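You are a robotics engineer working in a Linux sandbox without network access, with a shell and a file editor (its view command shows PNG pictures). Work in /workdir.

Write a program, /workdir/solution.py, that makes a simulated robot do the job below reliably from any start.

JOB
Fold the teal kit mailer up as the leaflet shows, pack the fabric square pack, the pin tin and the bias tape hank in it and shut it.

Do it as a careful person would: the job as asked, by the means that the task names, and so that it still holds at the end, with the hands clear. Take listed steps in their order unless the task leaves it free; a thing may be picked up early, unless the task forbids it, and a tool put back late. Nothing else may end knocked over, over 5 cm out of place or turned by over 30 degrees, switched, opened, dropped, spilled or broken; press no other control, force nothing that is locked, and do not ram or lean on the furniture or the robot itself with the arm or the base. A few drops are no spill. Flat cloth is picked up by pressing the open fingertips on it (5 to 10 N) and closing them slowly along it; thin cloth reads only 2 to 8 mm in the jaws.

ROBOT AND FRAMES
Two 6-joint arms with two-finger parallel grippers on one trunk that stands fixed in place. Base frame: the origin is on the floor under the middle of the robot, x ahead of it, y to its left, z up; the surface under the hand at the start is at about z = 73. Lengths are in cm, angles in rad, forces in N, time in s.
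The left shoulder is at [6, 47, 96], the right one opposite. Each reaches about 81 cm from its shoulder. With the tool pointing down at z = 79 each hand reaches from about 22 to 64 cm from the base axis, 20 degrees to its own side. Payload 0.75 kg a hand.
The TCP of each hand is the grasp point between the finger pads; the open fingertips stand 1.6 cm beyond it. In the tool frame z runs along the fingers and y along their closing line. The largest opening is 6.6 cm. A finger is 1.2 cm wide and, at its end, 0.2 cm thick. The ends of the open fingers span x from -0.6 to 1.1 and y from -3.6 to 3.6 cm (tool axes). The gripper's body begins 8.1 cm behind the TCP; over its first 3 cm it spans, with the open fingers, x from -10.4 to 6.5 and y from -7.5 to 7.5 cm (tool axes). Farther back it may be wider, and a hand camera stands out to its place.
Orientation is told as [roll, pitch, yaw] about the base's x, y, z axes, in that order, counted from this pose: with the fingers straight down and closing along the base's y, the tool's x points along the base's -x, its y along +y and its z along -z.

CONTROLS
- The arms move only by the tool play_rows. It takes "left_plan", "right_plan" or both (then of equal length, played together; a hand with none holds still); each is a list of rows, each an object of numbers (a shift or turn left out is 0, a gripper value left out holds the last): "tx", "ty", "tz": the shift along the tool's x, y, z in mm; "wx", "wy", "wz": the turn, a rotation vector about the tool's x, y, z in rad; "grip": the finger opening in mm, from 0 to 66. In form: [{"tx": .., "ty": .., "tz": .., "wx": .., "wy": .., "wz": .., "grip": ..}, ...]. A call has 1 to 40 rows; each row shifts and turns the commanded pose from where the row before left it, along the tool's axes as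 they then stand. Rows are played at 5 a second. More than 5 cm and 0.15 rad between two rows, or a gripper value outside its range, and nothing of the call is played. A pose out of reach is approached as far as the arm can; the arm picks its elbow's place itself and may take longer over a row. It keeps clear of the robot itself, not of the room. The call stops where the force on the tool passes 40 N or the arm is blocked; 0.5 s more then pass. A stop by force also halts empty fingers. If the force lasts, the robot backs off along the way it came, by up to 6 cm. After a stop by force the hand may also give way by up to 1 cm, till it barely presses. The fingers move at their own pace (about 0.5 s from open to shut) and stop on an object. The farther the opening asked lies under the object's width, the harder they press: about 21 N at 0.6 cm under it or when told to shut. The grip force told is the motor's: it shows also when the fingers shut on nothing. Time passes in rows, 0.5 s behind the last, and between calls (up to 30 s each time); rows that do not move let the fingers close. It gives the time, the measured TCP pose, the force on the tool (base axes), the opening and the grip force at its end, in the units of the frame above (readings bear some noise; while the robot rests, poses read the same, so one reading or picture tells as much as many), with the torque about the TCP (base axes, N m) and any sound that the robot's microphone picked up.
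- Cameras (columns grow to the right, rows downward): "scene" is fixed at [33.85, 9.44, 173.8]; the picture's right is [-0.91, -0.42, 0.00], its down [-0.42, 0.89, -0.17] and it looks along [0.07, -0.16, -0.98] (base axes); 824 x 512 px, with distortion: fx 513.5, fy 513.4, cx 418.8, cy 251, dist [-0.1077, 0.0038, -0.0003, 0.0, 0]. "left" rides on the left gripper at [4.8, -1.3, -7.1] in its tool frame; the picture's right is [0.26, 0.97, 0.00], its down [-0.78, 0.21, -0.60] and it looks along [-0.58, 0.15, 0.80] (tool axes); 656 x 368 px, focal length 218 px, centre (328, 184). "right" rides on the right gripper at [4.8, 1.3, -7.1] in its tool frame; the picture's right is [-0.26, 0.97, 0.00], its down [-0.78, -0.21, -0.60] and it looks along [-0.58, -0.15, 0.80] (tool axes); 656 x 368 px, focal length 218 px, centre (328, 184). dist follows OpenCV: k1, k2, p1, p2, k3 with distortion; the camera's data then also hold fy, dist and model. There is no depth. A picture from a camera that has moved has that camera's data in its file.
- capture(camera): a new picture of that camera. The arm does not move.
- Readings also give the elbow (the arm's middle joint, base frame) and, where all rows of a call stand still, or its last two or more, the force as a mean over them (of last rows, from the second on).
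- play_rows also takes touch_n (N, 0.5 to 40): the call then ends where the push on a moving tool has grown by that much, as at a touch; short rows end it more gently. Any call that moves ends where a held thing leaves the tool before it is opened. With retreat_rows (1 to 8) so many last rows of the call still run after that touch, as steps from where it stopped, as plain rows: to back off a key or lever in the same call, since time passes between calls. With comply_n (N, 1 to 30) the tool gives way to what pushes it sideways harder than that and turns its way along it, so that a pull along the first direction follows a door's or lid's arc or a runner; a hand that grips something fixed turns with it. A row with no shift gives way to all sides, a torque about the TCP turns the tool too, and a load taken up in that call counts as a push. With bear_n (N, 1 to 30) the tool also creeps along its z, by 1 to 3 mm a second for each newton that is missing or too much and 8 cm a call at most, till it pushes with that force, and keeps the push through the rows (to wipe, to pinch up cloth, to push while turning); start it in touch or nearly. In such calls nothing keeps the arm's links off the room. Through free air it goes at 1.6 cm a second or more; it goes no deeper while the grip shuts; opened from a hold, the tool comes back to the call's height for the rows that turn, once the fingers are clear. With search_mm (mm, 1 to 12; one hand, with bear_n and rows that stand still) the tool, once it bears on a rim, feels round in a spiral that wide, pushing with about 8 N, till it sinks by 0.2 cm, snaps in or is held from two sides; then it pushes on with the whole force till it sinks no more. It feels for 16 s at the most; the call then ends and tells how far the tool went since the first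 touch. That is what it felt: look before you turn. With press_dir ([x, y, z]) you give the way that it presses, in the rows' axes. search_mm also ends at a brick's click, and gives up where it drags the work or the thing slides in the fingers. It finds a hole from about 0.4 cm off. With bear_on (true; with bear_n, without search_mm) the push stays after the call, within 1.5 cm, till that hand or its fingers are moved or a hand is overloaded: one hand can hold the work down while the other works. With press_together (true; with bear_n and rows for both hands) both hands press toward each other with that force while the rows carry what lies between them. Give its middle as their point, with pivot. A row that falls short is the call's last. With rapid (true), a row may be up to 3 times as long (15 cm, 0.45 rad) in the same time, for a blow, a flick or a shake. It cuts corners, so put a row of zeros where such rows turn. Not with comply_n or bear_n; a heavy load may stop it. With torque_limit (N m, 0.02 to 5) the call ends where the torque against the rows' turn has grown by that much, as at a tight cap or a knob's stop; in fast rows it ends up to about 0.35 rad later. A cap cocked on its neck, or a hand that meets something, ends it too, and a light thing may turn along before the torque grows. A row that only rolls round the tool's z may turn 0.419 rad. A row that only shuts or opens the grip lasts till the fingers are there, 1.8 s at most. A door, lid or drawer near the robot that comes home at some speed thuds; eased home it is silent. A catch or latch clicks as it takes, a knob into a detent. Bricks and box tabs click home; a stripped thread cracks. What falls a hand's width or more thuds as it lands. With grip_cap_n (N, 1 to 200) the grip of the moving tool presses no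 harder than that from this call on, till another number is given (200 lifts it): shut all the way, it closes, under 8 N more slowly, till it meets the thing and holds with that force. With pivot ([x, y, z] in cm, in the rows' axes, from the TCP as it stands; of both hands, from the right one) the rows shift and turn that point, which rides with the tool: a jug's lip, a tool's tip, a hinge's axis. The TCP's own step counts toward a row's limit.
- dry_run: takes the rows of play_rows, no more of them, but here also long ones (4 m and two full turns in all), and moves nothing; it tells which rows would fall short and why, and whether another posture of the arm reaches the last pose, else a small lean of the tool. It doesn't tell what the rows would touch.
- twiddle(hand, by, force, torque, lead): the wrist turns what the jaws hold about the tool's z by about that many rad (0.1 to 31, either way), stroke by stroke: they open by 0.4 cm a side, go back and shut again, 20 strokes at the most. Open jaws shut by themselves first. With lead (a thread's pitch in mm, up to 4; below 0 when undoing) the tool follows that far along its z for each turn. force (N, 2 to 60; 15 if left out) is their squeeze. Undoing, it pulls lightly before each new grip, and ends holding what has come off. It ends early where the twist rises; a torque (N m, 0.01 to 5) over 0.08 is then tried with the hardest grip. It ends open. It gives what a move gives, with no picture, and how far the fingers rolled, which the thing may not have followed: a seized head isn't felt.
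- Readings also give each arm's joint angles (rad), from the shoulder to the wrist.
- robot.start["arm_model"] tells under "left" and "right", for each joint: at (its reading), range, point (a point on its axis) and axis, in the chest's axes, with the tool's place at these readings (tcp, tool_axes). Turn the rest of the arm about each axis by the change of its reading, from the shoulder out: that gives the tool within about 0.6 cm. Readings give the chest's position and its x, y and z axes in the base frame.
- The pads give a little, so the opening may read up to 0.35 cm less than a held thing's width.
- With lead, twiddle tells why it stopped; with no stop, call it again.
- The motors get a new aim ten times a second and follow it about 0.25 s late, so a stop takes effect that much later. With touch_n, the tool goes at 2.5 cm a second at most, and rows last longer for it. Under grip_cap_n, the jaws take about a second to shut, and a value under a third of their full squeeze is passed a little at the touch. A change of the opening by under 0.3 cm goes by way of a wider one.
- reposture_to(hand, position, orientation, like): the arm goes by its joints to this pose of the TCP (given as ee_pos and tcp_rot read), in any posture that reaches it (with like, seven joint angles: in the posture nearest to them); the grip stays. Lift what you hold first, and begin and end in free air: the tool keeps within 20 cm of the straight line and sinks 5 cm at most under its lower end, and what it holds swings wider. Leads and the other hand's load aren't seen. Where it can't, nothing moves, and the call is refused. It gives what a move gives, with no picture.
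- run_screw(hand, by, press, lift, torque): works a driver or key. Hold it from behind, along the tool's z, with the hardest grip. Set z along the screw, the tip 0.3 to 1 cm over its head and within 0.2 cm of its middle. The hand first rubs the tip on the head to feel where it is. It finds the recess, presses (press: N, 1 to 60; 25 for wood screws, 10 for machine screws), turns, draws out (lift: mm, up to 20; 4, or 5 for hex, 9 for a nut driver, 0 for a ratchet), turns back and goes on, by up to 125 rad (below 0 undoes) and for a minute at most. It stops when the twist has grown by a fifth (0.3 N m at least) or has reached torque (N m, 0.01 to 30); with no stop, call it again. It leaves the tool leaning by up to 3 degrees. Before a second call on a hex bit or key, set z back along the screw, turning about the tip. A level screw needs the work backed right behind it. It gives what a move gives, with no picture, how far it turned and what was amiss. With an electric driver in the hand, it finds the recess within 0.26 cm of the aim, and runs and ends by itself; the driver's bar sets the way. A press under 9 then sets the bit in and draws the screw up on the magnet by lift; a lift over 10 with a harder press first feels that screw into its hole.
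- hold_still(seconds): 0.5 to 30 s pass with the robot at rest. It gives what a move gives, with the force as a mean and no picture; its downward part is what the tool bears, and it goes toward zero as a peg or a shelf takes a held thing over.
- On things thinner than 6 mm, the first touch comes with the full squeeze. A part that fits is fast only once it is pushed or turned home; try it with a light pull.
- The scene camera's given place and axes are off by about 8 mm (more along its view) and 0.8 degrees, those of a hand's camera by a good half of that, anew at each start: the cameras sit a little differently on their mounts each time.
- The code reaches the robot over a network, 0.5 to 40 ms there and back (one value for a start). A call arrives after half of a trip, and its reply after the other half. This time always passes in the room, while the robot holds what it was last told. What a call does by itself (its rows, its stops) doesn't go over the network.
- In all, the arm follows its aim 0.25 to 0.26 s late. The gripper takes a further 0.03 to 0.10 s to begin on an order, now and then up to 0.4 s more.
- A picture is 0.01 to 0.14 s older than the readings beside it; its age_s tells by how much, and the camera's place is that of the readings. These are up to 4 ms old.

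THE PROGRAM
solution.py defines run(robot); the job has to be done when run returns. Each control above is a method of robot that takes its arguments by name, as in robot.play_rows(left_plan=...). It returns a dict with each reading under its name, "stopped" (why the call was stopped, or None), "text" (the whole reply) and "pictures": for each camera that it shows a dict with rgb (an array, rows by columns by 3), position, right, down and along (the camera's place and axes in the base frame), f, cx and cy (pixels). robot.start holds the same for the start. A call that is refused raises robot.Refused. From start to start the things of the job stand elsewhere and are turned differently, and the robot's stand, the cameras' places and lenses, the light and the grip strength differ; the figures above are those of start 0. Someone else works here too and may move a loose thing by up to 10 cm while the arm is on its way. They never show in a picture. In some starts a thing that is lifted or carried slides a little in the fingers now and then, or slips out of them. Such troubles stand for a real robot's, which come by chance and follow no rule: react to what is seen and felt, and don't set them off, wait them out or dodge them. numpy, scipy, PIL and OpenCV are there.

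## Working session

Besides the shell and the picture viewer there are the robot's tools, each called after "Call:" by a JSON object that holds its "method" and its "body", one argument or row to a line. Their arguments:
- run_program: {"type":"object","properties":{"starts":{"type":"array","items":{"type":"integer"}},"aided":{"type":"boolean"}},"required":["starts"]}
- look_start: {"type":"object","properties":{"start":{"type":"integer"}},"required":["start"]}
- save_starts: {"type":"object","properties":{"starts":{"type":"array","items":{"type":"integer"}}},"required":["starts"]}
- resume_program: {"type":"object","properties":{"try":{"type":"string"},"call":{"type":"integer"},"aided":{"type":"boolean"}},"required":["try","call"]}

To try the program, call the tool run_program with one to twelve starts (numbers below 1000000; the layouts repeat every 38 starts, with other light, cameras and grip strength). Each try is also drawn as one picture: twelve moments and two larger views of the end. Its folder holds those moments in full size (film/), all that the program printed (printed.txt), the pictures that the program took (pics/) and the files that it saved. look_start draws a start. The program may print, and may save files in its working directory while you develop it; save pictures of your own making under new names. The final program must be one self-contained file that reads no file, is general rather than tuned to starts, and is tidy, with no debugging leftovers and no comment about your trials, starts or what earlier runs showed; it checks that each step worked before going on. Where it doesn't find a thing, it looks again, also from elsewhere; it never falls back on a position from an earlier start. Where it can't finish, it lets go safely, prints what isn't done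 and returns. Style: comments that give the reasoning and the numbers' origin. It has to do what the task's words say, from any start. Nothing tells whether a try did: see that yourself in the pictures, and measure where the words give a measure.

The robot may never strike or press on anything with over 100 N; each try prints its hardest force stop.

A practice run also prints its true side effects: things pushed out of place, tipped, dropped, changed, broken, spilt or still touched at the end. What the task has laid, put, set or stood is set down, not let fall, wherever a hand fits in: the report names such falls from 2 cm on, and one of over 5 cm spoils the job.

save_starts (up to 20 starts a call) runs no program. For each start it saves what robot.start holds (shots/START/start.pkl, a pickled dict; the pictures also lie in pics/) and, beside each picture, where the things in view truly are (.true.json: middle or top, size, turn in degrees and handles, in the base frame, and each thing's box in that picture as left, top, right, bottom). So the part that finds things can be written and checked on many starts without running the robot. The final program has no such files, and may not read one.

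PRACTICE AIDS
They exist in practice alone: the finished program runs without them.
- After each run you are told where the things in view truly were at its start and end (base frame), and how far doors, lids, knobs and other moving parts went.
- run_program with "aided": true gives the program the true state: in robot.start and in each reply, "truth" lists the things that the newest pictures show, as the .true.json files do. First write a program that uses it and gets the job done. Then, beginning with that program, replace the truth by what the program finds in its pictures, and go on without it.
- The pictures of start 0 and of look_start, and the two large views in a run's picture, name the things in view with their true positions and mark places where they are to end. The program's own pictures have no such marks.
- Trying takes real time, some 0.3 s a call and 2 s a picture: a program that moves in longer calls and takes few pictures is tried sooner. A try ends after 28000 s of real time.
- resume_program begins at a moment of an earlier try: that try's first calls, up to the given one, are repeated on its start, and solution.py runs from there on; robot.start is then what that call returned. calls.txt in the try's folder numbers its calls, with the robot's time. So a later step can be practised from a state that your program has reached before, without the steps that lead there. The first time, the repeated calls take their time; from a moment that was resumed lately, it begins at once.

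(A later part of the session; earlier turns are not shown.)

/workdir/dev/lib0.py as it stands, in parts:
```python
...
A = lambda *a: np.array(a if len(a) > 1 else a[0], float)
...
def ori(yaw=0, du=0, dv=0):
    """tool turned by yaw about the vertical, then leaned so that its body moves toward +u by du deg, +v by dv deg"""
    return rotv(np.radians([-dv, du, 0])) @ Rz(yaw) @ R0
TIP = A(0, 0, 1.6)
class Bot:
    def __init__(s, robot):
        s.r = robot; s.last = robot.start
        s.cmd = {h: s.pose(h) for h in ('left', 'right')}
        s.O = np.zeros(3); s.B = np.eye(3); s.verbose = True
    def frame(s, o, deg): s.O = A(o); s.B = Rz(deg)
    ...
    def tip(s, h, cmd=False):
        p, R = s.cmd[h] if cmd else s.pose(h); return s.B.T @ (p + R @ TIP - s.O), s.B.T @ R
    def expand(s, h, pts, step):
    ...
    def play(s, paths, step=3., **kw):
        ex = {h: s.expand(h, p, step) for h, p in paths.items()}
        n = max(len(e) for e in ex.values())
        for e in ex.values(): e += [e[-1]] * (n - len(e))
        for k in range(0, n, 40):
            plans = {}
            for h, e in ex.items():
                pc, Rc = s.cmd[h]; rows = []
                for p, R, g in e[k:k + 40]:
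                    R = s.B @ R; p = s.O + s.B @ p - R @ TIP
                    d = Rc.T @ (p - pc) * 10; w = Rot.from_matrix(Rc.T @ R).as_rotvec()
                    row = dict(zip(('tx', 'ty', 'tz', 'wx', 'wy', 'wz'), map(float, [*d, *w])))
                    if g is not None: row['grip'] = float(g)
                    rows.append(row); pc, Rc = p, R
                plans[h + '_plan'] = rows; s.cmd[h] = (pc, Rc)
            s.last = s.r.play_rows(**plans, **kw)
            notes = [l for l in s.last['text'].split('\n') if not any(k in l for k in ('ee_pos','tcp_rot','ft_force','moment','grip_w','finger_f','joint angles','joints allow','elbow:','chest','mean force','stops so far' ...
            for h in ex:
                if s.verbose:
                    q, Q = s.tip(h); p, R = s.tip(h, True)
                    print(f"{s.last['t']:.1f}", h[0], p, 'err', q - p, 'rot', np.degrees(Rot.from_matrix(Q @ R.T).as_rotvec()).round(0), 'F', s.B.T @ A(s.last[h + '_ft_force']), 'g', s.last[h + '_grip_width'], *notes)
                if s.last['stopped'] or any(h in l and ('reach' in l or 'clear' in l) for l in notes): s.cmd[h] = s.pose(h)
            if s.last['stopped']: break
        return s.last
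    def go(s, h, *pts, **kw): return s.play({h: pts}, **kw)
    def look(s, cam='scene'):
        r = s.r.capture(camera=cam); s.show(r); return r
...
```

View /workdir/tmp/a.png

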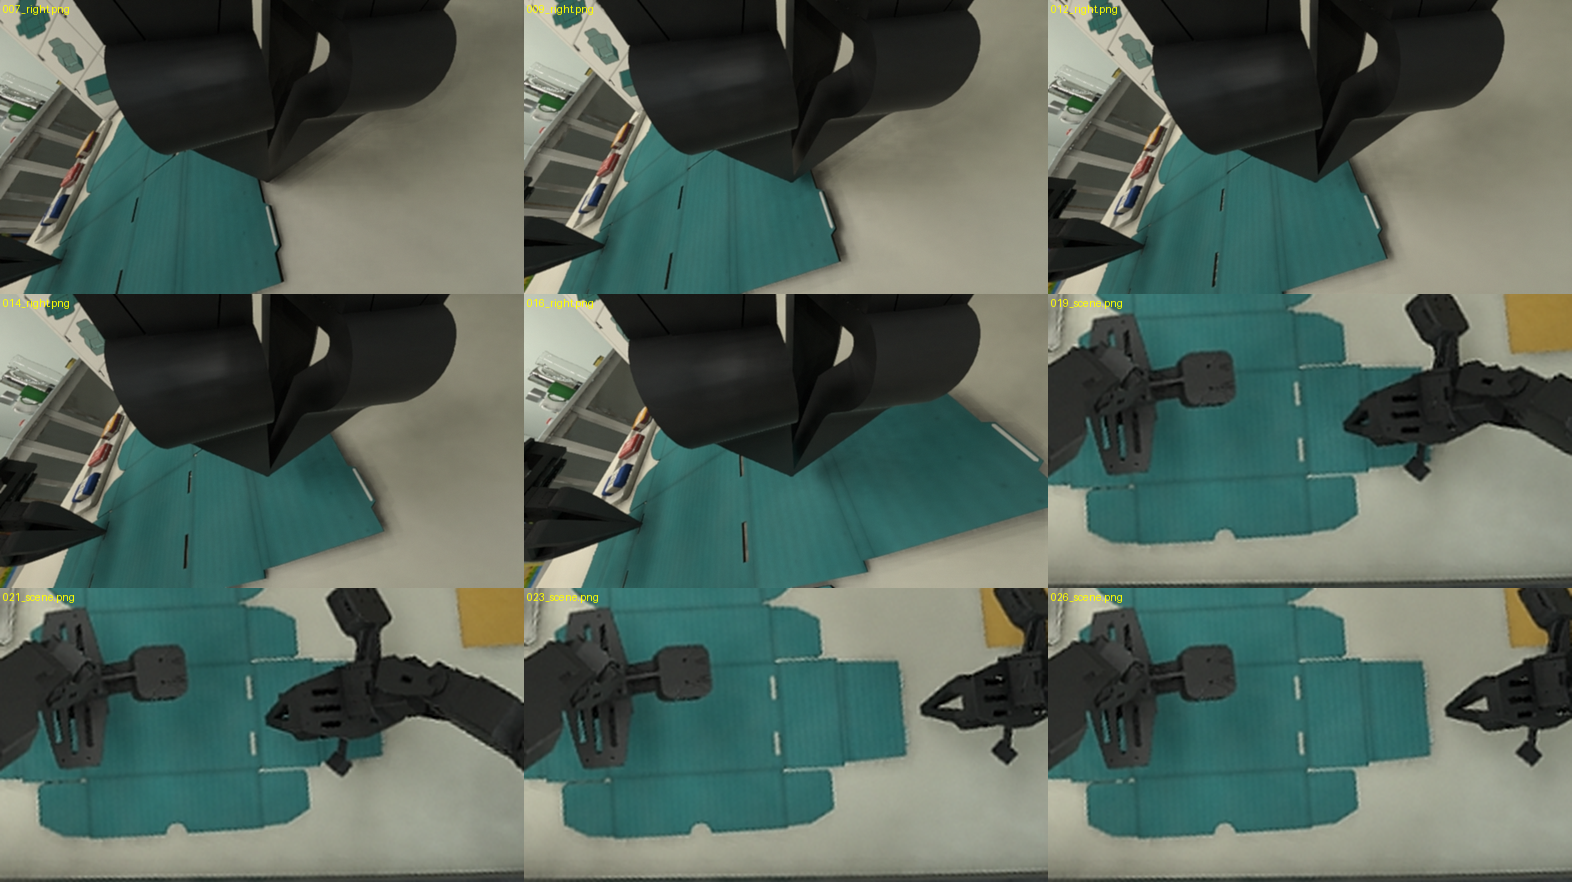

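```bash
cd /workdir; python3 - <<'E'
s=open('dev/lib0.py').read()
s=s.replace("s.verbose = True","s.verbose = True; s.pt = {'left': TIP, 'right': TIP}")
s=s.replace("p + R @ TIP - s.O","p + R @ s.pt[h] - s.O").replace("p - R @ TIP\n","p - R @ s.pt[h]\n")
open('dev/lib0.py','w').write(s)
E
cat > dev/e1.py <<'E'
def arcv(r, a0, a1, n, u, R, h=-9.3, s=-1):
    return [([u, h + s * r * np.cos(np.radians(a)), .15 + r * np.sin(np.radians(a))], R) for a in np.linspace(a0, a1, n)]
def run(robot):
    b = Bot(robot); b.frame([33.5, -4.7, 73], 3)
    b.pt['right'] = A(0, -3.4, 1.6)
    RL = ori(-90, 0, 15); RR = ori(0, 0, -50)
    b.play({'left': [([2, 7, 12], RL, 0)], 'right': [([0, -24.5, 10], RR, 66)]})
    b.play({'left': [([2, 7, 2], RL, 0)], 'right': [([0, -24.5, 2], RR, 66)]})
    b.go('left', ([2, 7, -.8],), step=.7)
    for z in (.6, .2, -.1, -.3): b.go('right', ([0, -24.5, z],), step=.7)
    b.go('right', ([0, -22, -.3],), step=.5); b.look('right')
    b.go('right', ([0, -21.9, .6],), step=.3); b.look('right')
    b.go('right', ([0, -21.3, 1.5],), step=.4); b.look('right')
    b.go('right', ([0, -19, 1],), step=.5); b.look('right')
    b.go('right', ([0, -14.5, .5],), step=.5); b.look('right')
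    b.go('right', *arcv(5, 25, 45, 3, 0, RR), step=1); b.look('scene')
    b.go('right', *arcv(5, 45, 90, 5, 0, RR), step=1); b.look('scene')
    b.go('right', ([0, -24, 4],), step=1); b.look('scene')
    robot.hold_still(seconds=5); b.look('scene')
E
cat dev/lib0.py dev/e1.py > solution.py
```

```text
(no output)
```

Call:
{"method": "run_program", "body": {
  "starts": [16],
  "aided": true
}}

```text
start 16: the program ran to its end; ended at 30 s after 25 calls; force stops 1, the hardest at 40 N; side effects: kit box is still touched; picture: runs/010_start16/film.png
truly, at the start (base frame, cm): teal kit mailer middle [33.5, -4.7, 73.1], turned -87.0 degrees; fabric square pack middle [61.9, 16.8, 74.2], turned 91.0 degrees; teal kit mailer inside top [33.9, -4.6, 73.3], turned -87.0 degrees; pin tin middle [54.1, 17.6, 74.2], turned 82.0 degrees; bias tape hank middle [46.6, 17.3, 74.2], turned 90.0 degrees; teal kit mailer right outer wall middle [34.2, -17.1, 73.1], turned to -0.0 degrees (shut 90.0, open 0.0); teal kit mailer right wall top middle [34.4, -20.6, 73.1], turned to 0.0 degrees (shut 90.0, open 0.0); teal kit mailer right front ear middle [25.5, -16.6, 73.1], turned to -0.0 degrees (shut 90.0, open 0.0); teal kit mailer right back ear middle [42.8, -15.7, 73.1], turned to 0.0 degrees (shut 90.0, open 0.0); teal kit mailer front wall middle [24.7, -5.1, 73.1], turned to 0.0 degrees (shut 90.0, open 0.0); teal kit mailer back wall middle [42.3, -4.2, 73.1], turned to -0.0 degrees (shut 90.0, open 0.0); teal kit mailer left inner wall middle [32.4, 14.7, 73.1], turned to 0.0 degrees (shut 90.0, open 0.0); teal kit mailer left wall top middle [32.6, 11.3, 73.1], turned to 0.0 degrees (shut 90.0, open 0.0); teal kit mailer right inner wall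 middle [34.6, -24.1, 73.1], turned to 0.0 degrees (shut 90.0, open 0.0); teal kit mailer left outer wall middle [32.8, 7.8, 73.1], turned to -0.0 degrees (shut 90.0, open 0.0); teal kit mailer left front ear middle [24.2, 6.3, 73.1], turned to -0.0 degrees (shut 90.0, open 0.0)
truly, at the end (base frame, cm): teal kit mailer middle [35.1, 1.7, 73.1], turned -93.0 degrees; fabric square pack middle [62.5, 19.2, 74.2], turned 87.0 degrees; teal kit mailer inside top [35.5, 1.7, 73.3], turned -93.0 degrees; pin tin middle [54.7, 20.5, 74.2], turned 78.0 degrees; bias tape hank middle [47.2, 20.8, 74.2], turned 86.0 degrees; teal kit mailer back wall middle [43.9, 1.2, 73.1], turned to 0.0 degrees (shut 90.0, open 0.0); teal kit mailer left outer wall middle [35.9, 14.2, 73.2], turned to 0.0 degrees (shut 90.0, open 0.0); teal kit mailer left back ear middle [44.5, 12.7, 73.2], turned to 0.3 degrees (shut 90.0, open 0.0); teal kit mailer front wall middle [26.4, 2.3, 73.2], turned to 0.3 degrees (shut 90.0, open 0.0); teal kit mailer right inner wall middle [34.0, -17.6, 73.3], turned to 0.2 degrees (shut 90.0, open 0.0); teal kit mailer left wall top middle [36.1, 17.7, 73.2], turned to 0.0 degrees (shut 90.0, open 0.0); teal kit mailer left front ear middle [27.2, 13.7, 73.2], turned to 0.3 degrees (shut 90.0, open 0.0); teal kit mailer right wall top middle [34.2, -14.2, 73.2], turned to 0.4 degrees (shut 90.0, open 0.0); teal kit mailer lid middle [52.6, 0.7, 73.1], turned to -0.0 degrees (shut 90.0, open 0.0); teal kit mailer right outer wall middle [34.4, -10.7, 73.2], turned to 0.6 degrees (shut 90.0, open 0.0); teal kit mailer right back ear middle [43.1, -10.3, 73.2], turned to 0.0 degrees (shut 90.0, open 0.0)
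truly, parts that move: teal kit mailer right outer wall turns from 90 (shut) to 0 (open) degrees: -0 at the start, -0 to 0.7 on the way, 0.6 at the end; teal kit mailer right wall top turns from 90 (shut) to 0 (open) degrees: 0 at the start, 0 to 2.8 on the way, 0.4 at the end; teal kit mailer right front ear turns from 90 (shut) to 0 (open) degrees: -0 at the start, -0 to -0 on the way, -0 at the end; teal kit mailer right back ear turns from 90 (shut) to 0 (open) degrees: 0 at the start, 0 to 0 on the way, 0 at the end; teal kit mailer front wall turns from 90 (shut) to 0 (open) degrees: 0 at the start, 0 to 0.3 on the way, 0.3 at the end; teal kit mailer back wall turns from 90 (shut) to 0 (open) degrees: -0 at the start, -0 to -0 on the way, 0 at the end; teal kit mailer left inner wall turns from 90 (shut) to 0 (open) degrees: 0 at the start, 0 to 0 on the way, -0 at the end; teal kit mailer left wall top turns from 90 (shut) to 0 (open) degrees: 0 at the start, 0 to 0 on the way, 0 at the end
3.0 l [ 2.  7. 12.] err [0.01 0.44 0.09] rot [0. 0. 0.] F [-5.79  9.82  2.  ] g 0.01
3.0 r [ -0.  -24.5  10. ] err [0.47 0.63 0.36] rot [ 1. -1.  0.] F [1.31 0.13 5.  ] g 6.62
4.4 l [2. 7. 2.] err [ 0.27 -0.16  0.32] rot [-0. -0.  0.] F [-1.61  1.69  3.2 ] g 0.01
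4.4 r [ -0.  -24.5   2. ] err [0.04 0.68 0.38] rot [1. 0. 0.] F [-4.59  0.34  5.2 ] g 6.62
5.7 l [ 2.   7.  -0.8] err [ 0.37 -0.41  1.53] rot [-1. -0.  0.] F [-6.09  9.93 17.8 ] g 0.01
6.7 r [ -0.  -24.5   0.6] err [-0.05  0.66  0.31] rot [1. 0. 0.] F [-5.17  0.77  4.7 ] g 6.62
7.4 r [ -0.  -24.5   0.2] err [-0.05  0.67  0.32] rot [1. 0. 0.] F [-5.2   0.07  5.3 ] g 6.62
8.1 r [ -0.  -24.5  -0.1] err [-0.    0.66  0.41] rot [1. 0. 0.] F [-5.81 -0.1   4.8 ] g 6.62
8.9 r [ -0.  -24.5  -0.3] err [0.01 0.65 0.58] rot [1. 0. 0.] F [-4.91 -2.05 10.  ] g 6.57
10.4 r [  0.  -22.   -0.3] err [ 0.79 -0.86  0.58] rot [ 1. -0. -2.] F [ -5.95 -12.21  16.1 ] g 6.57
   TRUTH box [ 0.09 -0.2   0.1 ] yaw 3.0 tilt 0 | 
11.8 r [ -0.  -21.9   0.6] err [ 0.59 -0.61 -0.28] rot [ 0.  0. -2.] F [ 2.07 -8.32 -6.6 ] g 6.61
   TRUTH box [ 0.09 -0.2   0.1 ] yaw 3.0 tilt 0 | 
13.0 r [ -0.  -21.3   1.5] err [ 0.72 -1.14 -0.55] rot [-0.  0. -2.] F [  2.96 -10.37  -7.4 ] g 6.61
   TRUTH box [ 0.19 -0.21  0.1 ] yaw 3.0 tilt 0 | right inner wall=3 right wall top=3 
14.5 r [  0. -19.   1.] err [ 1.02 -2.43 -0.24] rot [-1.  0. -3.] F [ -7.26 -20.15   6.3 ] g 6.61
   TRUTH box [0.75 0.86 0.1 ] yaw 2.0 tilt 0 | right inner wall=2 right wall top=2 
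17.1 r [  0.  -14.5   0.5] err [ 1.35 -3.79 -0.19] rot [-1.  1. -4.] F [-1.45 -0.83  0.  ] g 6.56 stopped in row 10 (right hand): the force on the tool passed its limit at 40 N (the readings are from after the stop); the commanded pose is now the measured one
   TRUTH box [1.81 4.01 0.1 ] yaw 0.0 tilt 0 | 
19.3 r [ -0.   -12.84   3.69] err [-0.37 -0.46 -0.7 ] rot [-1.  1. -0.] F [-1.91 -2.1  -5.5 ] g 6.61
   TRUTH box [1.93 6.31 0.2 ] yaw -3.0 tilt 0 | right outer wall=1 
20.9 r [-0.   -9.3   5.15] err [-0.36 -0.36 -0.58] rot [-1.  0.  0.] F [-1.74 -2.61 -4.5 ] g 6.61
   TRUTH box [1.93 6.31 0.2 ] yaw -3.0 tilt 0 | right outer wall=1 
24.5 r [ -0. -24.   4.] err [ 0.17  0.25 -0.21] rot [-0. -0. -0.] F [ 4.43  2.37 -4.8 ] g 6.61
   TRUTH box [1.93 6.31 0.1 ] yaw -3.0 tilt 0 | right outer wall=1 
   TRUTH box [1.93 6.31 0.1 ] yaw -3.0 tilt 0 | right outer wall=1
```

```bash
cd /workdir; CTR=[33,-15,75] Z=130 python3 tmp/mont.py - - 3 .8
```

```text
/workdir/runs/010_start16 9
```

View /workdir/tmp/a.png

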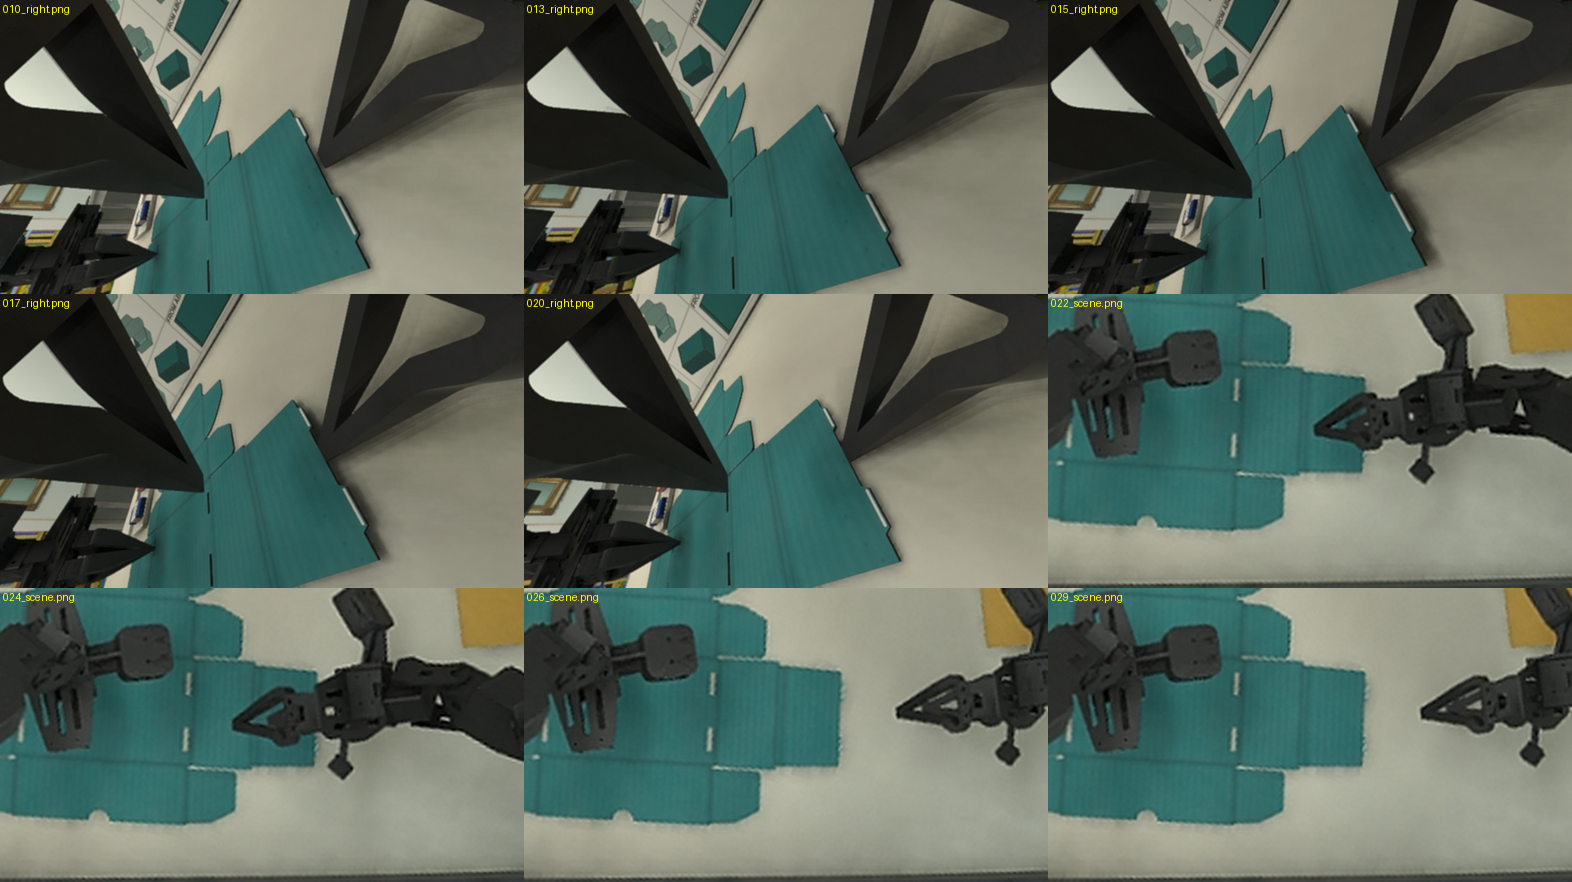

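```bash
cd /workdir; cat > dev/e1.py <<'E'
def arcv(r, a0, a1, n, u, R, h=-9.3, s=-1):
    return [([u, h + s * r * np.cos(np.radians(a)), .15 + r * np.sin(np.radians(a))], R) for a in np.linspace(a0, a1, n)]
def run(robot):
    b = Bot(robot); b.frame([33.5, -4.7, 73], 3)
    b.pt['right'] = A(0, -3.4, 1.6)
    RL = ori(-90, 0, 15); RR = ori(0, 0, -50)
    b.play({'left': [([2, 7, 12], RL, 0)], 'right': [([0, -24.5, 10], RR, 66)]})
    b.play({'left': [([2, 7, 2], RL, 0)], 'right': [([0, -24.5, 2], RR, 66)]})
    b.go('left', ([2, 7, -.8],), step=.7)
    b.go('right', ([0, -24.5, -.15],), step=.7)
    b.go('right', ([0, -22, -.15],), step=.5); b.look('right')
    b.go('right', ([0, -21.9, 1.5],), ([0, -21.2, 3],), step=.4); b.look('right')
    b.go('right', ([0, -24.5, 2.5],), step=.8); b.look('right')
    b.go('right', ([0, -24.5, 0],), ([0, -19, 0],), step=.8); b.look('right')
    b.go('right', ([0, -14.5, 0],), step=.8); b.look('right')
    b.go('right', *arcv(5, 15, 45, 3, 0, RR), step=1); b.look('right')
    b.go('right', *arcv(5, 45, 90, 5, 0, RR), step=1); b.look('scene')
    b.go('right', ([0, -24, 4],), step=1); b.look('scene')
    robot.hold_still(seconds=5); b.look('scene')
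E
cat dev/lib0.py dev/e1.py > solution.py
```

```text
(no output)
```

Call:
{"method": "run_program", "body": {
  "starts": [16],
  "aided": true
}}

```text
start 16: the program ran to its end; ended at 31 s after 22 calls; force stops 2, the hardest at 40 N; side effects: kit box is still touched; picture: runs/011_start16/film.png
truly, at the start (base frame, cm): teal kit mailer middle [33.5, -4.7, 73.1], turned -87.0 degrees; fabric square pack middle [61.9, 16.8, 74.2], turned 91.0 degrees; teal kit mailer inside top [33.9, -4.6, 73.3], turned -87.0 degrees; pin tin middle [54.1, 17.6, 74.2], turned 82.0 degrees; bias tape hank middle [46.6, 17.3, 74.2], turned 90.0 degrees; teal kit mailer right outer wall middle [34.2, -17.1, 73.1], turned to -0.0 degrees (shut 90.0, open 0.0); teal kit mailer right wall top middle [34.4, -20.6, 73.1], turned to 0.0 degrees (shut 90.0, open 0.0); teal kit mailer right front ear middle [25.5, -16.6, 73.1], turned to -0.0 degrees (shut 90.0, open 0.0); teal kit mailer right back ear middle [42.8, -15.7, 73.1], turned to 0.0 degrees (shut 90.0, open 0.0); teal kit mailer front wall middle [24.7, -5.1, 73.1], turned to 0.0 degrees (shut 90.0, open 0.0); teal kit mailer back wall middle [42.3, -4.2, 73.1], turned to -0.0 degrees (shut 90.0, open 0.0); teal kit mailer left inner wall middle [32.4, 14.7, 73.1], turned to 0.0 degrees (shut 90.0, open 0.0); teal kit mailer left wall top middle [32.6, 11.3, 73.1], turned to 0.0 degrees (shut 90.0, open 0.0); teal kit mailer right inner wall middle [34.6, -24.1, 73.1], turned to 0.0 degrees (shut 90.0, open 0.0); teal kit mailer left outer wall middle [32.8, 7.8, 73.1], turned to -0.0 degrees (shut 90.0, open 0.0); teal kit mailer left front ear middle [24.2, 6.3, 73.1], turned to -0.0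 degrees (shut 90.0, open 0.0)
truly, at the end (base frame, cm): teal kit mailer middle [35.5, 2.6, 73.1], turned -94.0 degrees; fabric square pack middle [62.8, 20.1, 74.2], turned 86.0 degrees; teal kit mailer inside top [35.9, 2.6, 73.3], turned -94.0 degrees; pin tin middle [55.1, 21.5, 74.2], turned 77.0 degrees; bias tape hank middle [47.6, 21.9, 74.2], turned 86.0 degrees; teal kit mailer back wall middle [44.2, 2.0, 73.1], turned to -0.0 degrees (shut 90.0, open 0.0); teal kit mailer front wall middle [26.7, 3.3, 73.2], turned to 0.1 degrees (shut 90.0, open 0.0); teal kit mailer left outer wall middle [36.3, 15.1, 73.1], turned to -0.0 degrees (shut 90.0, open 0.0); teal kit mailer left back ear middle [44.9, 13.5, 73.2], turned to 0.1 degrees (shut 90.0, open 0.0); teal kit mailer right inner wall middle [34.1, -16.7, 73.2], turned to -0.0 degrees (shut 90.0, open 0.0); teal kit mailer right outer wall middle [34.6, -9.8, 73.2], turned to 0.4 degrees (shut 90.0, open 0.0); teal kit mailer left front ear middle [27.6, 14.7, 73.2], turned to 0.0 degrees (shut 90.0, open 0.0); teal kit mailer right back ear middle [43.3, -9.4, 73.2], turned to 0.0 degrees (shut 90.0, open 0.0); teal kit mailer left wall top middle [36.6, 18.6, 73.2], turned to 0.0 degrees (shut 90.0, open 0.0); teal kit mailer right front ear middle [26.0, -8.2, 73.2], turned to -0.0 degrees (shut 90.0, open 0.0); teal kit mailer right wall top middle [34.3, -13.3, 73.2], turned to 0.1 degrees (shut 90.0, open 0.0)
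truly, parts that move: teal kit mailer right outer wall turns from 90 (shut) to 0 (open) degrees: -0 at the start, -0 to 0.5 on the way, 0.4 at the end; teal kit mailer right wall top turns from 90 (shut) to 0 (open) degrees: 0 at the start, 0 to 10.8 on the way, 0.1 at the end; teal kit mailer right front ear turns from 90 (shut) to 0 (open) degrees: -0 at the start, -0 to -0 on the way, -0 at the end; teal kit mailer right back ear turns from 90 (shut) to 0 (open) degrees: 0 at the start, 0 to 0 on the way, 0 at the end; teal kit mailer front wall turns from 90 (shut) to 0 (open) degrees: 0 at the start, 0 to 0.1 on the way, 0.1 at the end; teal kit mailer back wall turns from 90 (shut) to 0 (open) degrees: -0 at the start, -0 to -0 on the way, -0 at the end; teal kit mailer left inner wall turns from 90 (shut) to 0 (open) degrees: 0 at the start, 0 to 0 on the way, -0 at the end; teal kit mailer left wall top turns from 90 (shut) to 0 (open) degrees: 0 at the start, 0 to 0 on the way, 0 at the end
3.0 l [ 2.  7. 12.] err [0.08 0.47 0.08] rot [1. 0. 1.] F [-5.6   9.71  1.9 ] g 0.01
3.0 r [ -0.  -24.5  10. ] err [0.45 0.68 0.41] rot [ 1. -1. -0.] F [1.23 0.54 5.  ] g 6.62
4.4 l [2. 7. 2.] err [ 0.4  -0.23  0.43] rot [-0. -0. -0.] F [ 0.63 -1.33  3.3 ] g 0.01
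4.4 r [ -0.  -24.5   2. ] err [-0.02  0.73  0.39] rot [1. 0. 0.] F [-4.98  0.56  5.3 ] g 6.62
5.7 l [ 2.   7.  -0.8] err [ 0.42 -0.34  1.52] rot [-1. -0. -0.] F [-6.45 10.75 18.1 ] g 0.01
7.0 r [ -0.   -24.5   -0.15] err [-0.08  0.69  0.43] rot [1. 0. 0.] F [-5.17 -1.13  7.3 ] g 6.61
8.6 r [  0.   -22.    -0.15] err [ 0.64 -0.7   0.45] rot [ 1. -0. -2.] F [-3.45 -4.63  4.  ] g 6.57
   TRUTH box [ 0.09 -0.2   0.1 ] yaw 3.0 tilt 0 | 
11.2 r [  0.  -21.2   3. ] err [ 0.59 -0.83 -0.26] rot [ 0.  0. -2.] F [ 5.34 -8.89 -5.2 ] g 6.59
   TRUTH box [ 0.19 -0.21  0.1 ] yaw 3.0 tilt 0 | right inner wall=11 right wall top=11 
12.7 r [ -0.  -24.5   2.5] err [0.39 0.64 0.35] rot [ 1. -1.  0.] F [2.59 1.57 1.4 ] g 6.59
   TRUTH box [ 0.09 -0.2   0.1 ] yaw 3.0 tilt 0 | 
15.7 r [  0. -19.   0.] err [ 1.03 -2.81  0.32] rot [-0.  0. -4.] F [0.12 0.39 0.1 ] g 6.58 stopped in row 11 (right hand): the force on the tool passed its limit at 40 N (the readings are from after the stop); the commanded pose is now the measured one
   TRUTH box [0.93 0.55 0.1 ] yaw 4.0 tilt 0 | 
18.3 r [  0.  -14.5   0. ] err [ 1.06 -2.58  0.4 ] rot [ 0. -0. -2.] F [1.42 2.33 0.6 ] g 6.59 stopped in row 10 (right hand): the force on the tool passed its limit at 40 N (the readings are from after the stop); the commanded pose is now the measured one
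   TRUTH box [2.28 5.29 0.2 ] yaw -1.0 tilt 0 | 
20.5 r [ -0.   -12.84   3.69] err [-0.48 -0.6  -0.91] rot [-1.  1. -0.] F [-1.9 -1.9 -7. ] g 6.59
   TRUTH box [2.38 7.19 0.2 ] yaw -4.0 tilt 0 | 
22.0 r [-0.   -9.3   5.15] err [-0.42 -0.73 -0.82] rot [-1.  1.  0.] F [-2.32 -2.28 -4.2 ] g 6.59
   TRUTH box [2.38 7.19 0.2 ] yaw -4.0 tilt 0 | 
25.6 r [ -0. -24.   4.] err [-0.01  0.05 -0.14] rot [-0.  0. -0.] F [ 5.28  1.33 -4.8 ] g 6.59
   TRUTH box [2.38 7.19 0.1 ] yaw -4.0 tilt 0 | 
   TRUTH box [2.38 7.19 0.1 ] yaw -4.0 tilt 0 |
```

```bash
cd /workdir; CTR=[33,-15,75] Z=130 python3 tmp/mont.py - - 3 .8
```

```text
/workdir/runs/011_start16 9
```

View /workdir/tmp/a.png

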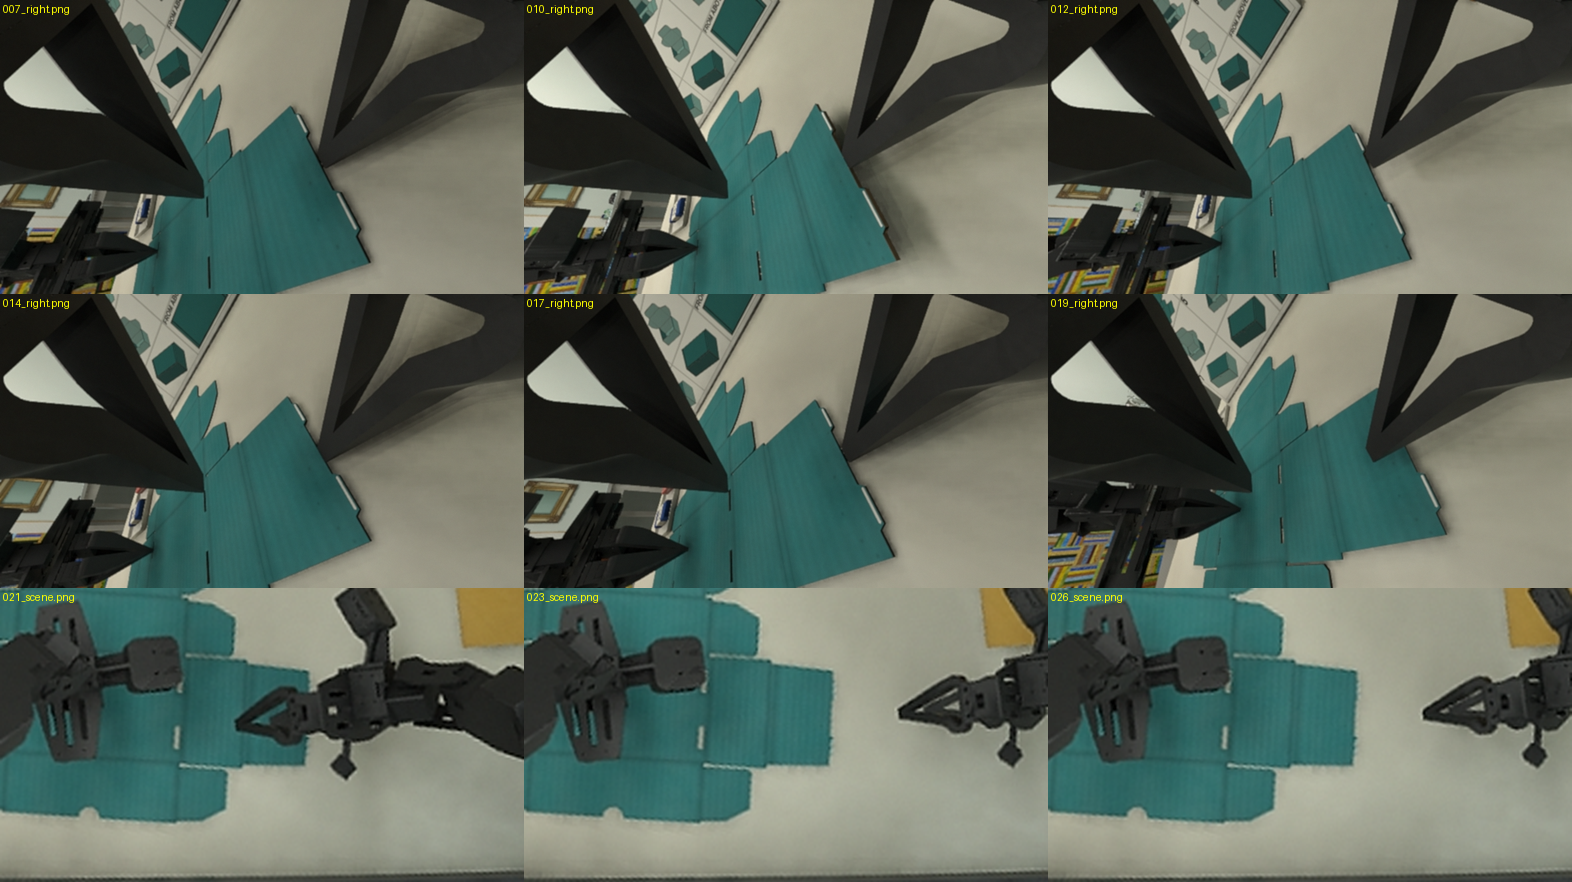

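```bash
cd /workdir; cat > dev/e1.py <<'E'
def arcv(r, a0, a1, n, u, R, h=-9.3, s=-1):
    return [([u, h + s * r * np.cos(np.radians(a)), .15 + r * np.sin(np.radians(a))], R(a) if callable(R) else R) for a in np.linspace(a0, a1, n)]
def run(robot):
    b = Bot(robot); b.frame([33.5, -4.7, 73], 3)
    b.pt['right'] = A(0, -3.4, 1.6)
    RL = ori(-90, 0, 15); RR = ori(0, 0, -45)
    b.play({'left': [([-1, 8, 12], RL, 0)], 'right': [([-8, -16.5, 10], RR, 66)]})
    b.play({'left': [([-1, 8, 2], RL, 0)], 'right': [([-8, -16.5, 2], RR, 66)]})
    b.go('left', ([-1, 8, -.8],), step=.7)
    b.go('right', ([-8, -16.5, -.15],), step=.7)
    b.go('right', ([-8, -13.6, -.15],), step=.5); b.look('right')
    b.go('right', *arcv(4.5, 5, 30, 6, -8, RR, -9), step=1); b.look('right')
    b.go('right', *arcv(4.5, 35, 60, 6, -8, RR, -9), step=1); b.look('right')
    b.go('right', ([-8, -16, 6],), step=1); b.look('right')
    robot.hold_still(seconds=5); b.look('right')
    b.go('right', ([-8, -16.5, -.1],), step=1); b.go('right', ([-8, -12.7, -.1],), step=.5); b.look('right')
    b.go('right', *arcv(3.5, 10, 90, 9, -8, RR, -9), step=1); b.look('right')
    b.go('right', ([-8, -16, 4],), step=1); b.look('right')
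    b.go('right', *arcv(3.5, 30, 130, 9, -8, RR, -9), step=1); b.look('right')
    b.go('right', ([-8, -16, 4],), step=1); b.look('right')
    robot.hold_still(seconds=5); b.look('right')
    robot.hold_still(seconds=25); b.look('right')
E
cat dev/lib0.py dev/e1.py > solution.py
```

```text
(no output)
```

Call:
{"method": "run_program", "body": {
  "starts": [16],
  "aided": true
}}

```text
start 16: the program ran to its end; ended at 65 s after 29 calls; force stops 2, the hardest at 58 N; side effects: kit box left side is still touched; picture: runs/012_start16/film.png
truly, at the start (base frame, cm): teal kit mailer middle [33.5, -4.7, 73.1], turned -87.0 degrees; fabric square pack middle [61.9, 16.8, 74.2], turned 91.0 degrees; teal kit mailer inside top [33.9, -4.6, 73.3], turned -87.0 degrees; pin tin middle [54.1, 17.6, 74.2], turned 82.0 degrees; bias tape hank middle [46.6, 17.3, 74.2], turned 90.0 degrees; teal kit mailer right outer wall middle [34.2, -17.1, 73.1], turned to -0.0 degrees (shut 90.0, open 0.0); teal kit mailer right wall top middle [34.4, -20.6, 73.1], turned to 0.0 degrees (shut 90.0, open 0.0); teal kit mailer right front ear middle [25.5, -16.6, 73.1], turned to -0.0 degrees (shut 90.0, open 0.0); teal kit mailer right back ear middle [42.8, -15.7, 73.1], turned to 0.0 degrees (shut 90.0, open 0.0); teal kit mailer front wall middle [24.7, -5.1, 73.1], turned to 0.0 degrees (shut 90.0, open 0.0); teal kit mailer back wall middle [42.3, -4.2, 73.1], turned to -0.0 degrees (shut 90.0, open 0.0); teal kit mailer left inner wall middle [32.4, 14.7, 73.1], turned to 0.0 degrees (shut 90.0, open 0.0); teal kit mailer left wall top middle [32.6, 11.3, 73.1], turned to 0.0 degrees (shut 90.0, open 0.0); teal kit mailer right inner wall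 middle [34.6, -24.1, 73.1], turned to 0.0 degrees (shut 90.0, open 0.0); teal kit mailer left outer wall middle [32.8, 7.8, 73.1], turned to -0.0 degrees (shut 90.0, open 0.0); teal kit mailer left front ear middle [24.2, 6.3, 73.1], turned to -0.0 degrees (shut 90.0, open 0.0)
truly, at the end (base frame, cm): teal kit mailer middle [33.6, -4.9, 73.1], turned -87.0 degrees; fabric square pack middle [61.9, 16.8, 74.2], turned 91.0 degrees; teal kit mailer inside top [34.0, -4.9, 73.3], turned -87.0 degrees; pin tin middle [54.1, 17.6, 74.2], turned 82.0 degrees; bias tape hank middle [46.6, 17.3, 74.2], turned 90.0 degrees; teal kit mailer left outer wall middle [32.9, 7.6, 73.1], turned to -0.0 degrees (shut 90.0, open 0.0); teal kit mailer left wall top middle [32.8, 11.1, 73.1], turned to 0.0 degrees (shut 90.0, open 0.0); teal kit mailer right front ear middle [25.6, -16.8, 73.2], turned to 0.0 degrees (shut 90.0, open 0.0); teal kit mailer left front ear middle [24.3, 6.1, 73.2], turned to 0.0 degrees (shut 90.0, open 0.0); teal kit mailer left back ear middle [41.7, 7.0, 73.2], turned to 0.0 degrees (shut 90.0, open 0.0); teal kit mailer left inner wall middle [32.6, 14.5, 73.2], turned to -0.0 degrees (shut 90.0, open 0.0); teal kit mailer right wall top middle [34.5, -20.9, 73.1], turned to 0.0 degrees (shut 90.0, open 0.0); teal kit mailer right outer wall middle [34.3, -17.4, 73.1], turned to -0.0 degrees (shut 90.0, open 0.0); teal kit mailer right inner wall middle [34.7, -24.3, 73.1], turned to 0.0 degrees (shut 90.0, open 0.0); teal kit mailer front wall middle [24.9, -5.4, 73.1], turned to 0.0 degrees (shut 90.0, open 0.0); teal kit mailer back wall middle [42.4, -4.4, 73.1], turned to -0.0 degrees (shut 90.0, open 0.0)
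truly, parts that move: teal kit mailer right outer wall turns from 90 (shut) to 0 (open) degrees: -0 at the start, -0 to -0 on the way, -0 at the end; teal kit mailer right wall top turns from 90 (shut) to 0 (open) degrees: 0 at the start, 0 to 0 on the way, 0 at the end; teal kit mailer right front ear turns from 90 (shut) to 0 (open) degrees: -0 at the start, -0 to 0.1 on the way, 0 at the end; teal kit mailer right back ear turns from 90 (shut) to 0 (open) degrees: 0 at the start, 0 to 0 on the way, 0 at the end; teal kit mailer front wall turns from 90 (shut) to 0 (open) degrees: 0 at the start, 0 to 0 on the way, 0 at the end; teal kit mailer back wall turns from 90 (shut) to 0 (open) degrees: -0 at the start, -0 to -0 on the way, -0 at the end; teal kit mailer left inner wall turns from 90 (shut) to 0 (open) degrees: 0 at the start, 0 to 0 on the way, -0 at the end; teal kit mailer left wall top turns from 90 (shut) to 0 (open) degrees: 0 at the start, 0 to 0 on the way, 0 at the end
3.0 l [-1.  8. 12.] err [0.22 0.56 0.17] rot [0. 0. 1.] F [-4.61  9.45  2.1 ] g 0.01
3.0 r [ -8.  -16.5  10. ] err [0.42 0.6  0.47] rot [ 1. -1.  0.] F [0.46 1.18 5.5 ] g 6.62
4.3 l [-1.  8.  2.] err [ 0.52 -0.13  0.41] rot [-0. -0.  0.] F [-0.44  1.12  3.3 ] g 0.01
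4.3 r [ -8.  -16.5   2. ] err [0.32 0.47 0.37] rot [ 0. -0.  0.] F [-1.17  0.66  4.9 ] g 6.62
5.6 l [-1.   8.  -0.8] err [ 0.6  -0.36  1.55] rot [-1. -1.  0.] F [-4.34  8.94 19.  ] g 0.01
7.0 r [ -8.   -16.5   -0.15] err [0.04 0.28 0.43] rot [ 0. -0. -0.] F [-4.36 -4.88 10.7 ] g 6.58
8.6 r [ -8.   -13.6   -0.15] err [ 0.34 -2.25  0.43] rot [-0.  0. -1.] F [0.41 0.18 0.8 ] g 6.55 stopped in row 6 (right hand): the force on the tool passed its limit at 40 N (the readings are from after the stop); the commanded pose is now the measured one
   TRUTH box [ 0.09 -0.2   0.1 ] yaw 3.0 tilt 0 | 
10.7 r [ -8.  -12.9   2.4] err [-0.29 -0.59 -0.57] rot [-0.  1. -1.] F [-1.78 -1.51 -7.5 ] g 6.63
   TRUTH box [ 0.09 -0.2   0.1 ] yaw 3.0 tilt 0 | 
12.5 r [ -8.   -11.25   4.05] err [-0.38 -0.74 -0.6 ] rot [-0.  1. -0.] F [-1.03 -2.55 -5.7 ] g 6.63
   TRUTH box [ 0.09 -0.2   0.1 ] yaw 3.0 tilt 0 | 
14.2 r [ -8. -16.   6.] err [-0.15 -0.01 -0.11] rot [-0.  0. -0.] F [ 4.4   3.77 -7.5 ] g 6.63
   TRUTH box [ 0.09 -0.2   0.1 ] yaw 3.0 tilt 0 | 
   TRUTH box [ 0.09 -0.2   0.1 ] yaw 3.0 tilt 0 | 
21.8 r [ -8.  -16.5  -0.1] err [-0.36 -0.12  0.35] rot [ 0.  1. -0.] F [ -5.97 -10.8   22.8 ] g 6.52
22.9 r [ -8.  -12.7  -0.1] err [-0.36 -3.9   0.38] rot [ 0.  1. -1.] F [-0.88 -1.46  2.4 ] g 6.55 stopped in row 4 (right hand): the force on the tool passed its limit at 58 N (the readings are from after the stop); the commanded pose is now the measured one
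   TRUTH box [ 0.09 -0.2   0.1 ] yaw 3.0 tilt 0 | 
26.1 r [-8.   -9.    3.65] err [-0.26 -0.44 -0.59] rot [-0.  0.  0.] F [-2.57 -3.17 -3.2 ] g 6.6
   TRUTH box [ 0.09 -0.2   0.1 ] yaw 3.0 tilt 0 | 
28.3 r [ -8. -16.   4.] err [-0.08  0.06 -0.32] rot [-0.  0.  0.] F [ 4.61  3.86 -6.3 ] g 6.6
   TRUTH box [ 0.09 -0.2   0.1 ] yaw 3.0 tilt 0 | 
31.5 r [-8.   -6.75  2.83] err [-0.12 -0.52 -0.09] rot [-0.  0.  0.] F [-3.07 -5.15  4.6 ] g 6.6
   TRUTH box [ 0.09 -0.2   0.1 ] yaw 3.0 tilt 0 | 
34.0 r [ -8. -16.   4.] err [ 0.01  0.05 -0.34] rot [-0.  0.  0.] F [ 3.93  4.2  -6.  ] g 6.6
   TRUTH box [ 0.09 -0.2   0.1 ] yaw 3.0 tilt 0 | 
   TRUTH box [ 0.09 -0.2   0.1 ] yaw 3.0 tilt 0 | 
   TRUTH box [ 0.09 -0.2   0.1 ] yaw 3.0 tilt 0 |
```

```bash
cd /workdir; CTR=[33,-15,75] Z=130 python3 tmp/mont.py - - 3 .7
```

```text
/workdir/runs/012_start16 12
```

View /workdir/tmp/a.png

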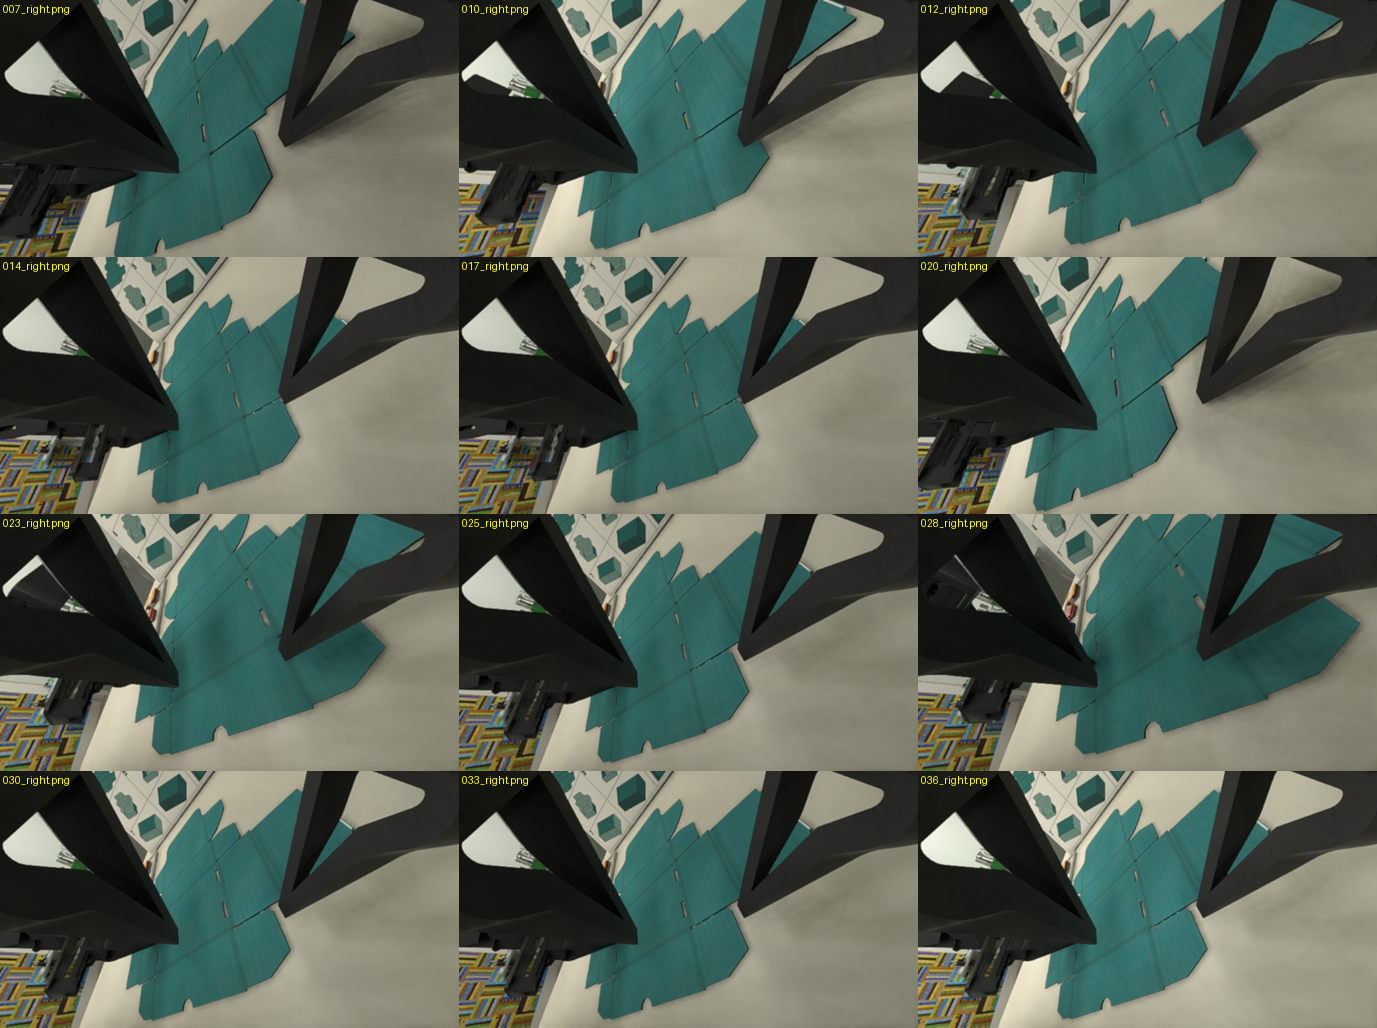

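```bash
cd /workdir; cat > dev/e1.py <<'E'
def arcv(r, a0, a1, n, u, R, h=-9.3, s=-1):
    return [([u, h + s * r * np.cos(np.radians(a)), .15 + r * np.sin(np.radians(a))], R(a) if callable(R) else R) for a in np.linspace(a0, a1, n)]
def run(robot):
    b = Bot(robot); b.frame([33.5, -4.7, 73], 3)
    b.pt['right'] = A(0, -3.4, 1.6)
    RL = ori(-90, 0, 15); RR = ori(0, 0, -40)
    b.play({'left': [([-3, 8, 12], RL, 0)], 'right': [([-8, -15.6, 10], RR, 66)]})
    b.play({'left': [([-3, 8, 2], RL, 0)], 'right': [([-8, -15.6, 2], RR, 66)]})
    b.go('left', ([-3, 8, -.5],), step=.7)
    b.go('right', ([-8, -15.6, -.1],), step=.7); b.look('right')
    b.go('left', ([-3, 6.3, -.5],), step=.4); b.look('right')
    H = -10.1
    b.go('right', *arcv(4.5, 3, 30, 6, -8, RR, H), step=1); b.look('right')
    b.go('right', *arcv(4.5, 35, 60, 6, -8, RR, H), step=1); b.look('right')
    b.go('right', ([-8, -16, 6],), step=1); b.look('right')
    robot.hold_still(seconds=5); b.look('right')
    b.go('right', ([-8, -16.5, .6],), step=1); b.go('right', ([-8, H - 3.5, .6],), step=.5); b.look('right')
    b.go('right', *arcv(3.5, 10, 90, 9, -8, RR, H), step=1); b.look('right')
    b.go('right', ([-8, -16, 4],), step=1); b.look('right')
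    b.go('right', *arcv(3.5, 30, 130, 9, -8, RR, H), step=1); b.look('right')
    b.go('right', ([-8, -16, 4],), step=1); b.look('right')
    robot.hold_still(seconds=25); b.look('right')
E
cat dev/lib0.py dev/e1.py > solution.py
```

```text
(no output)
```

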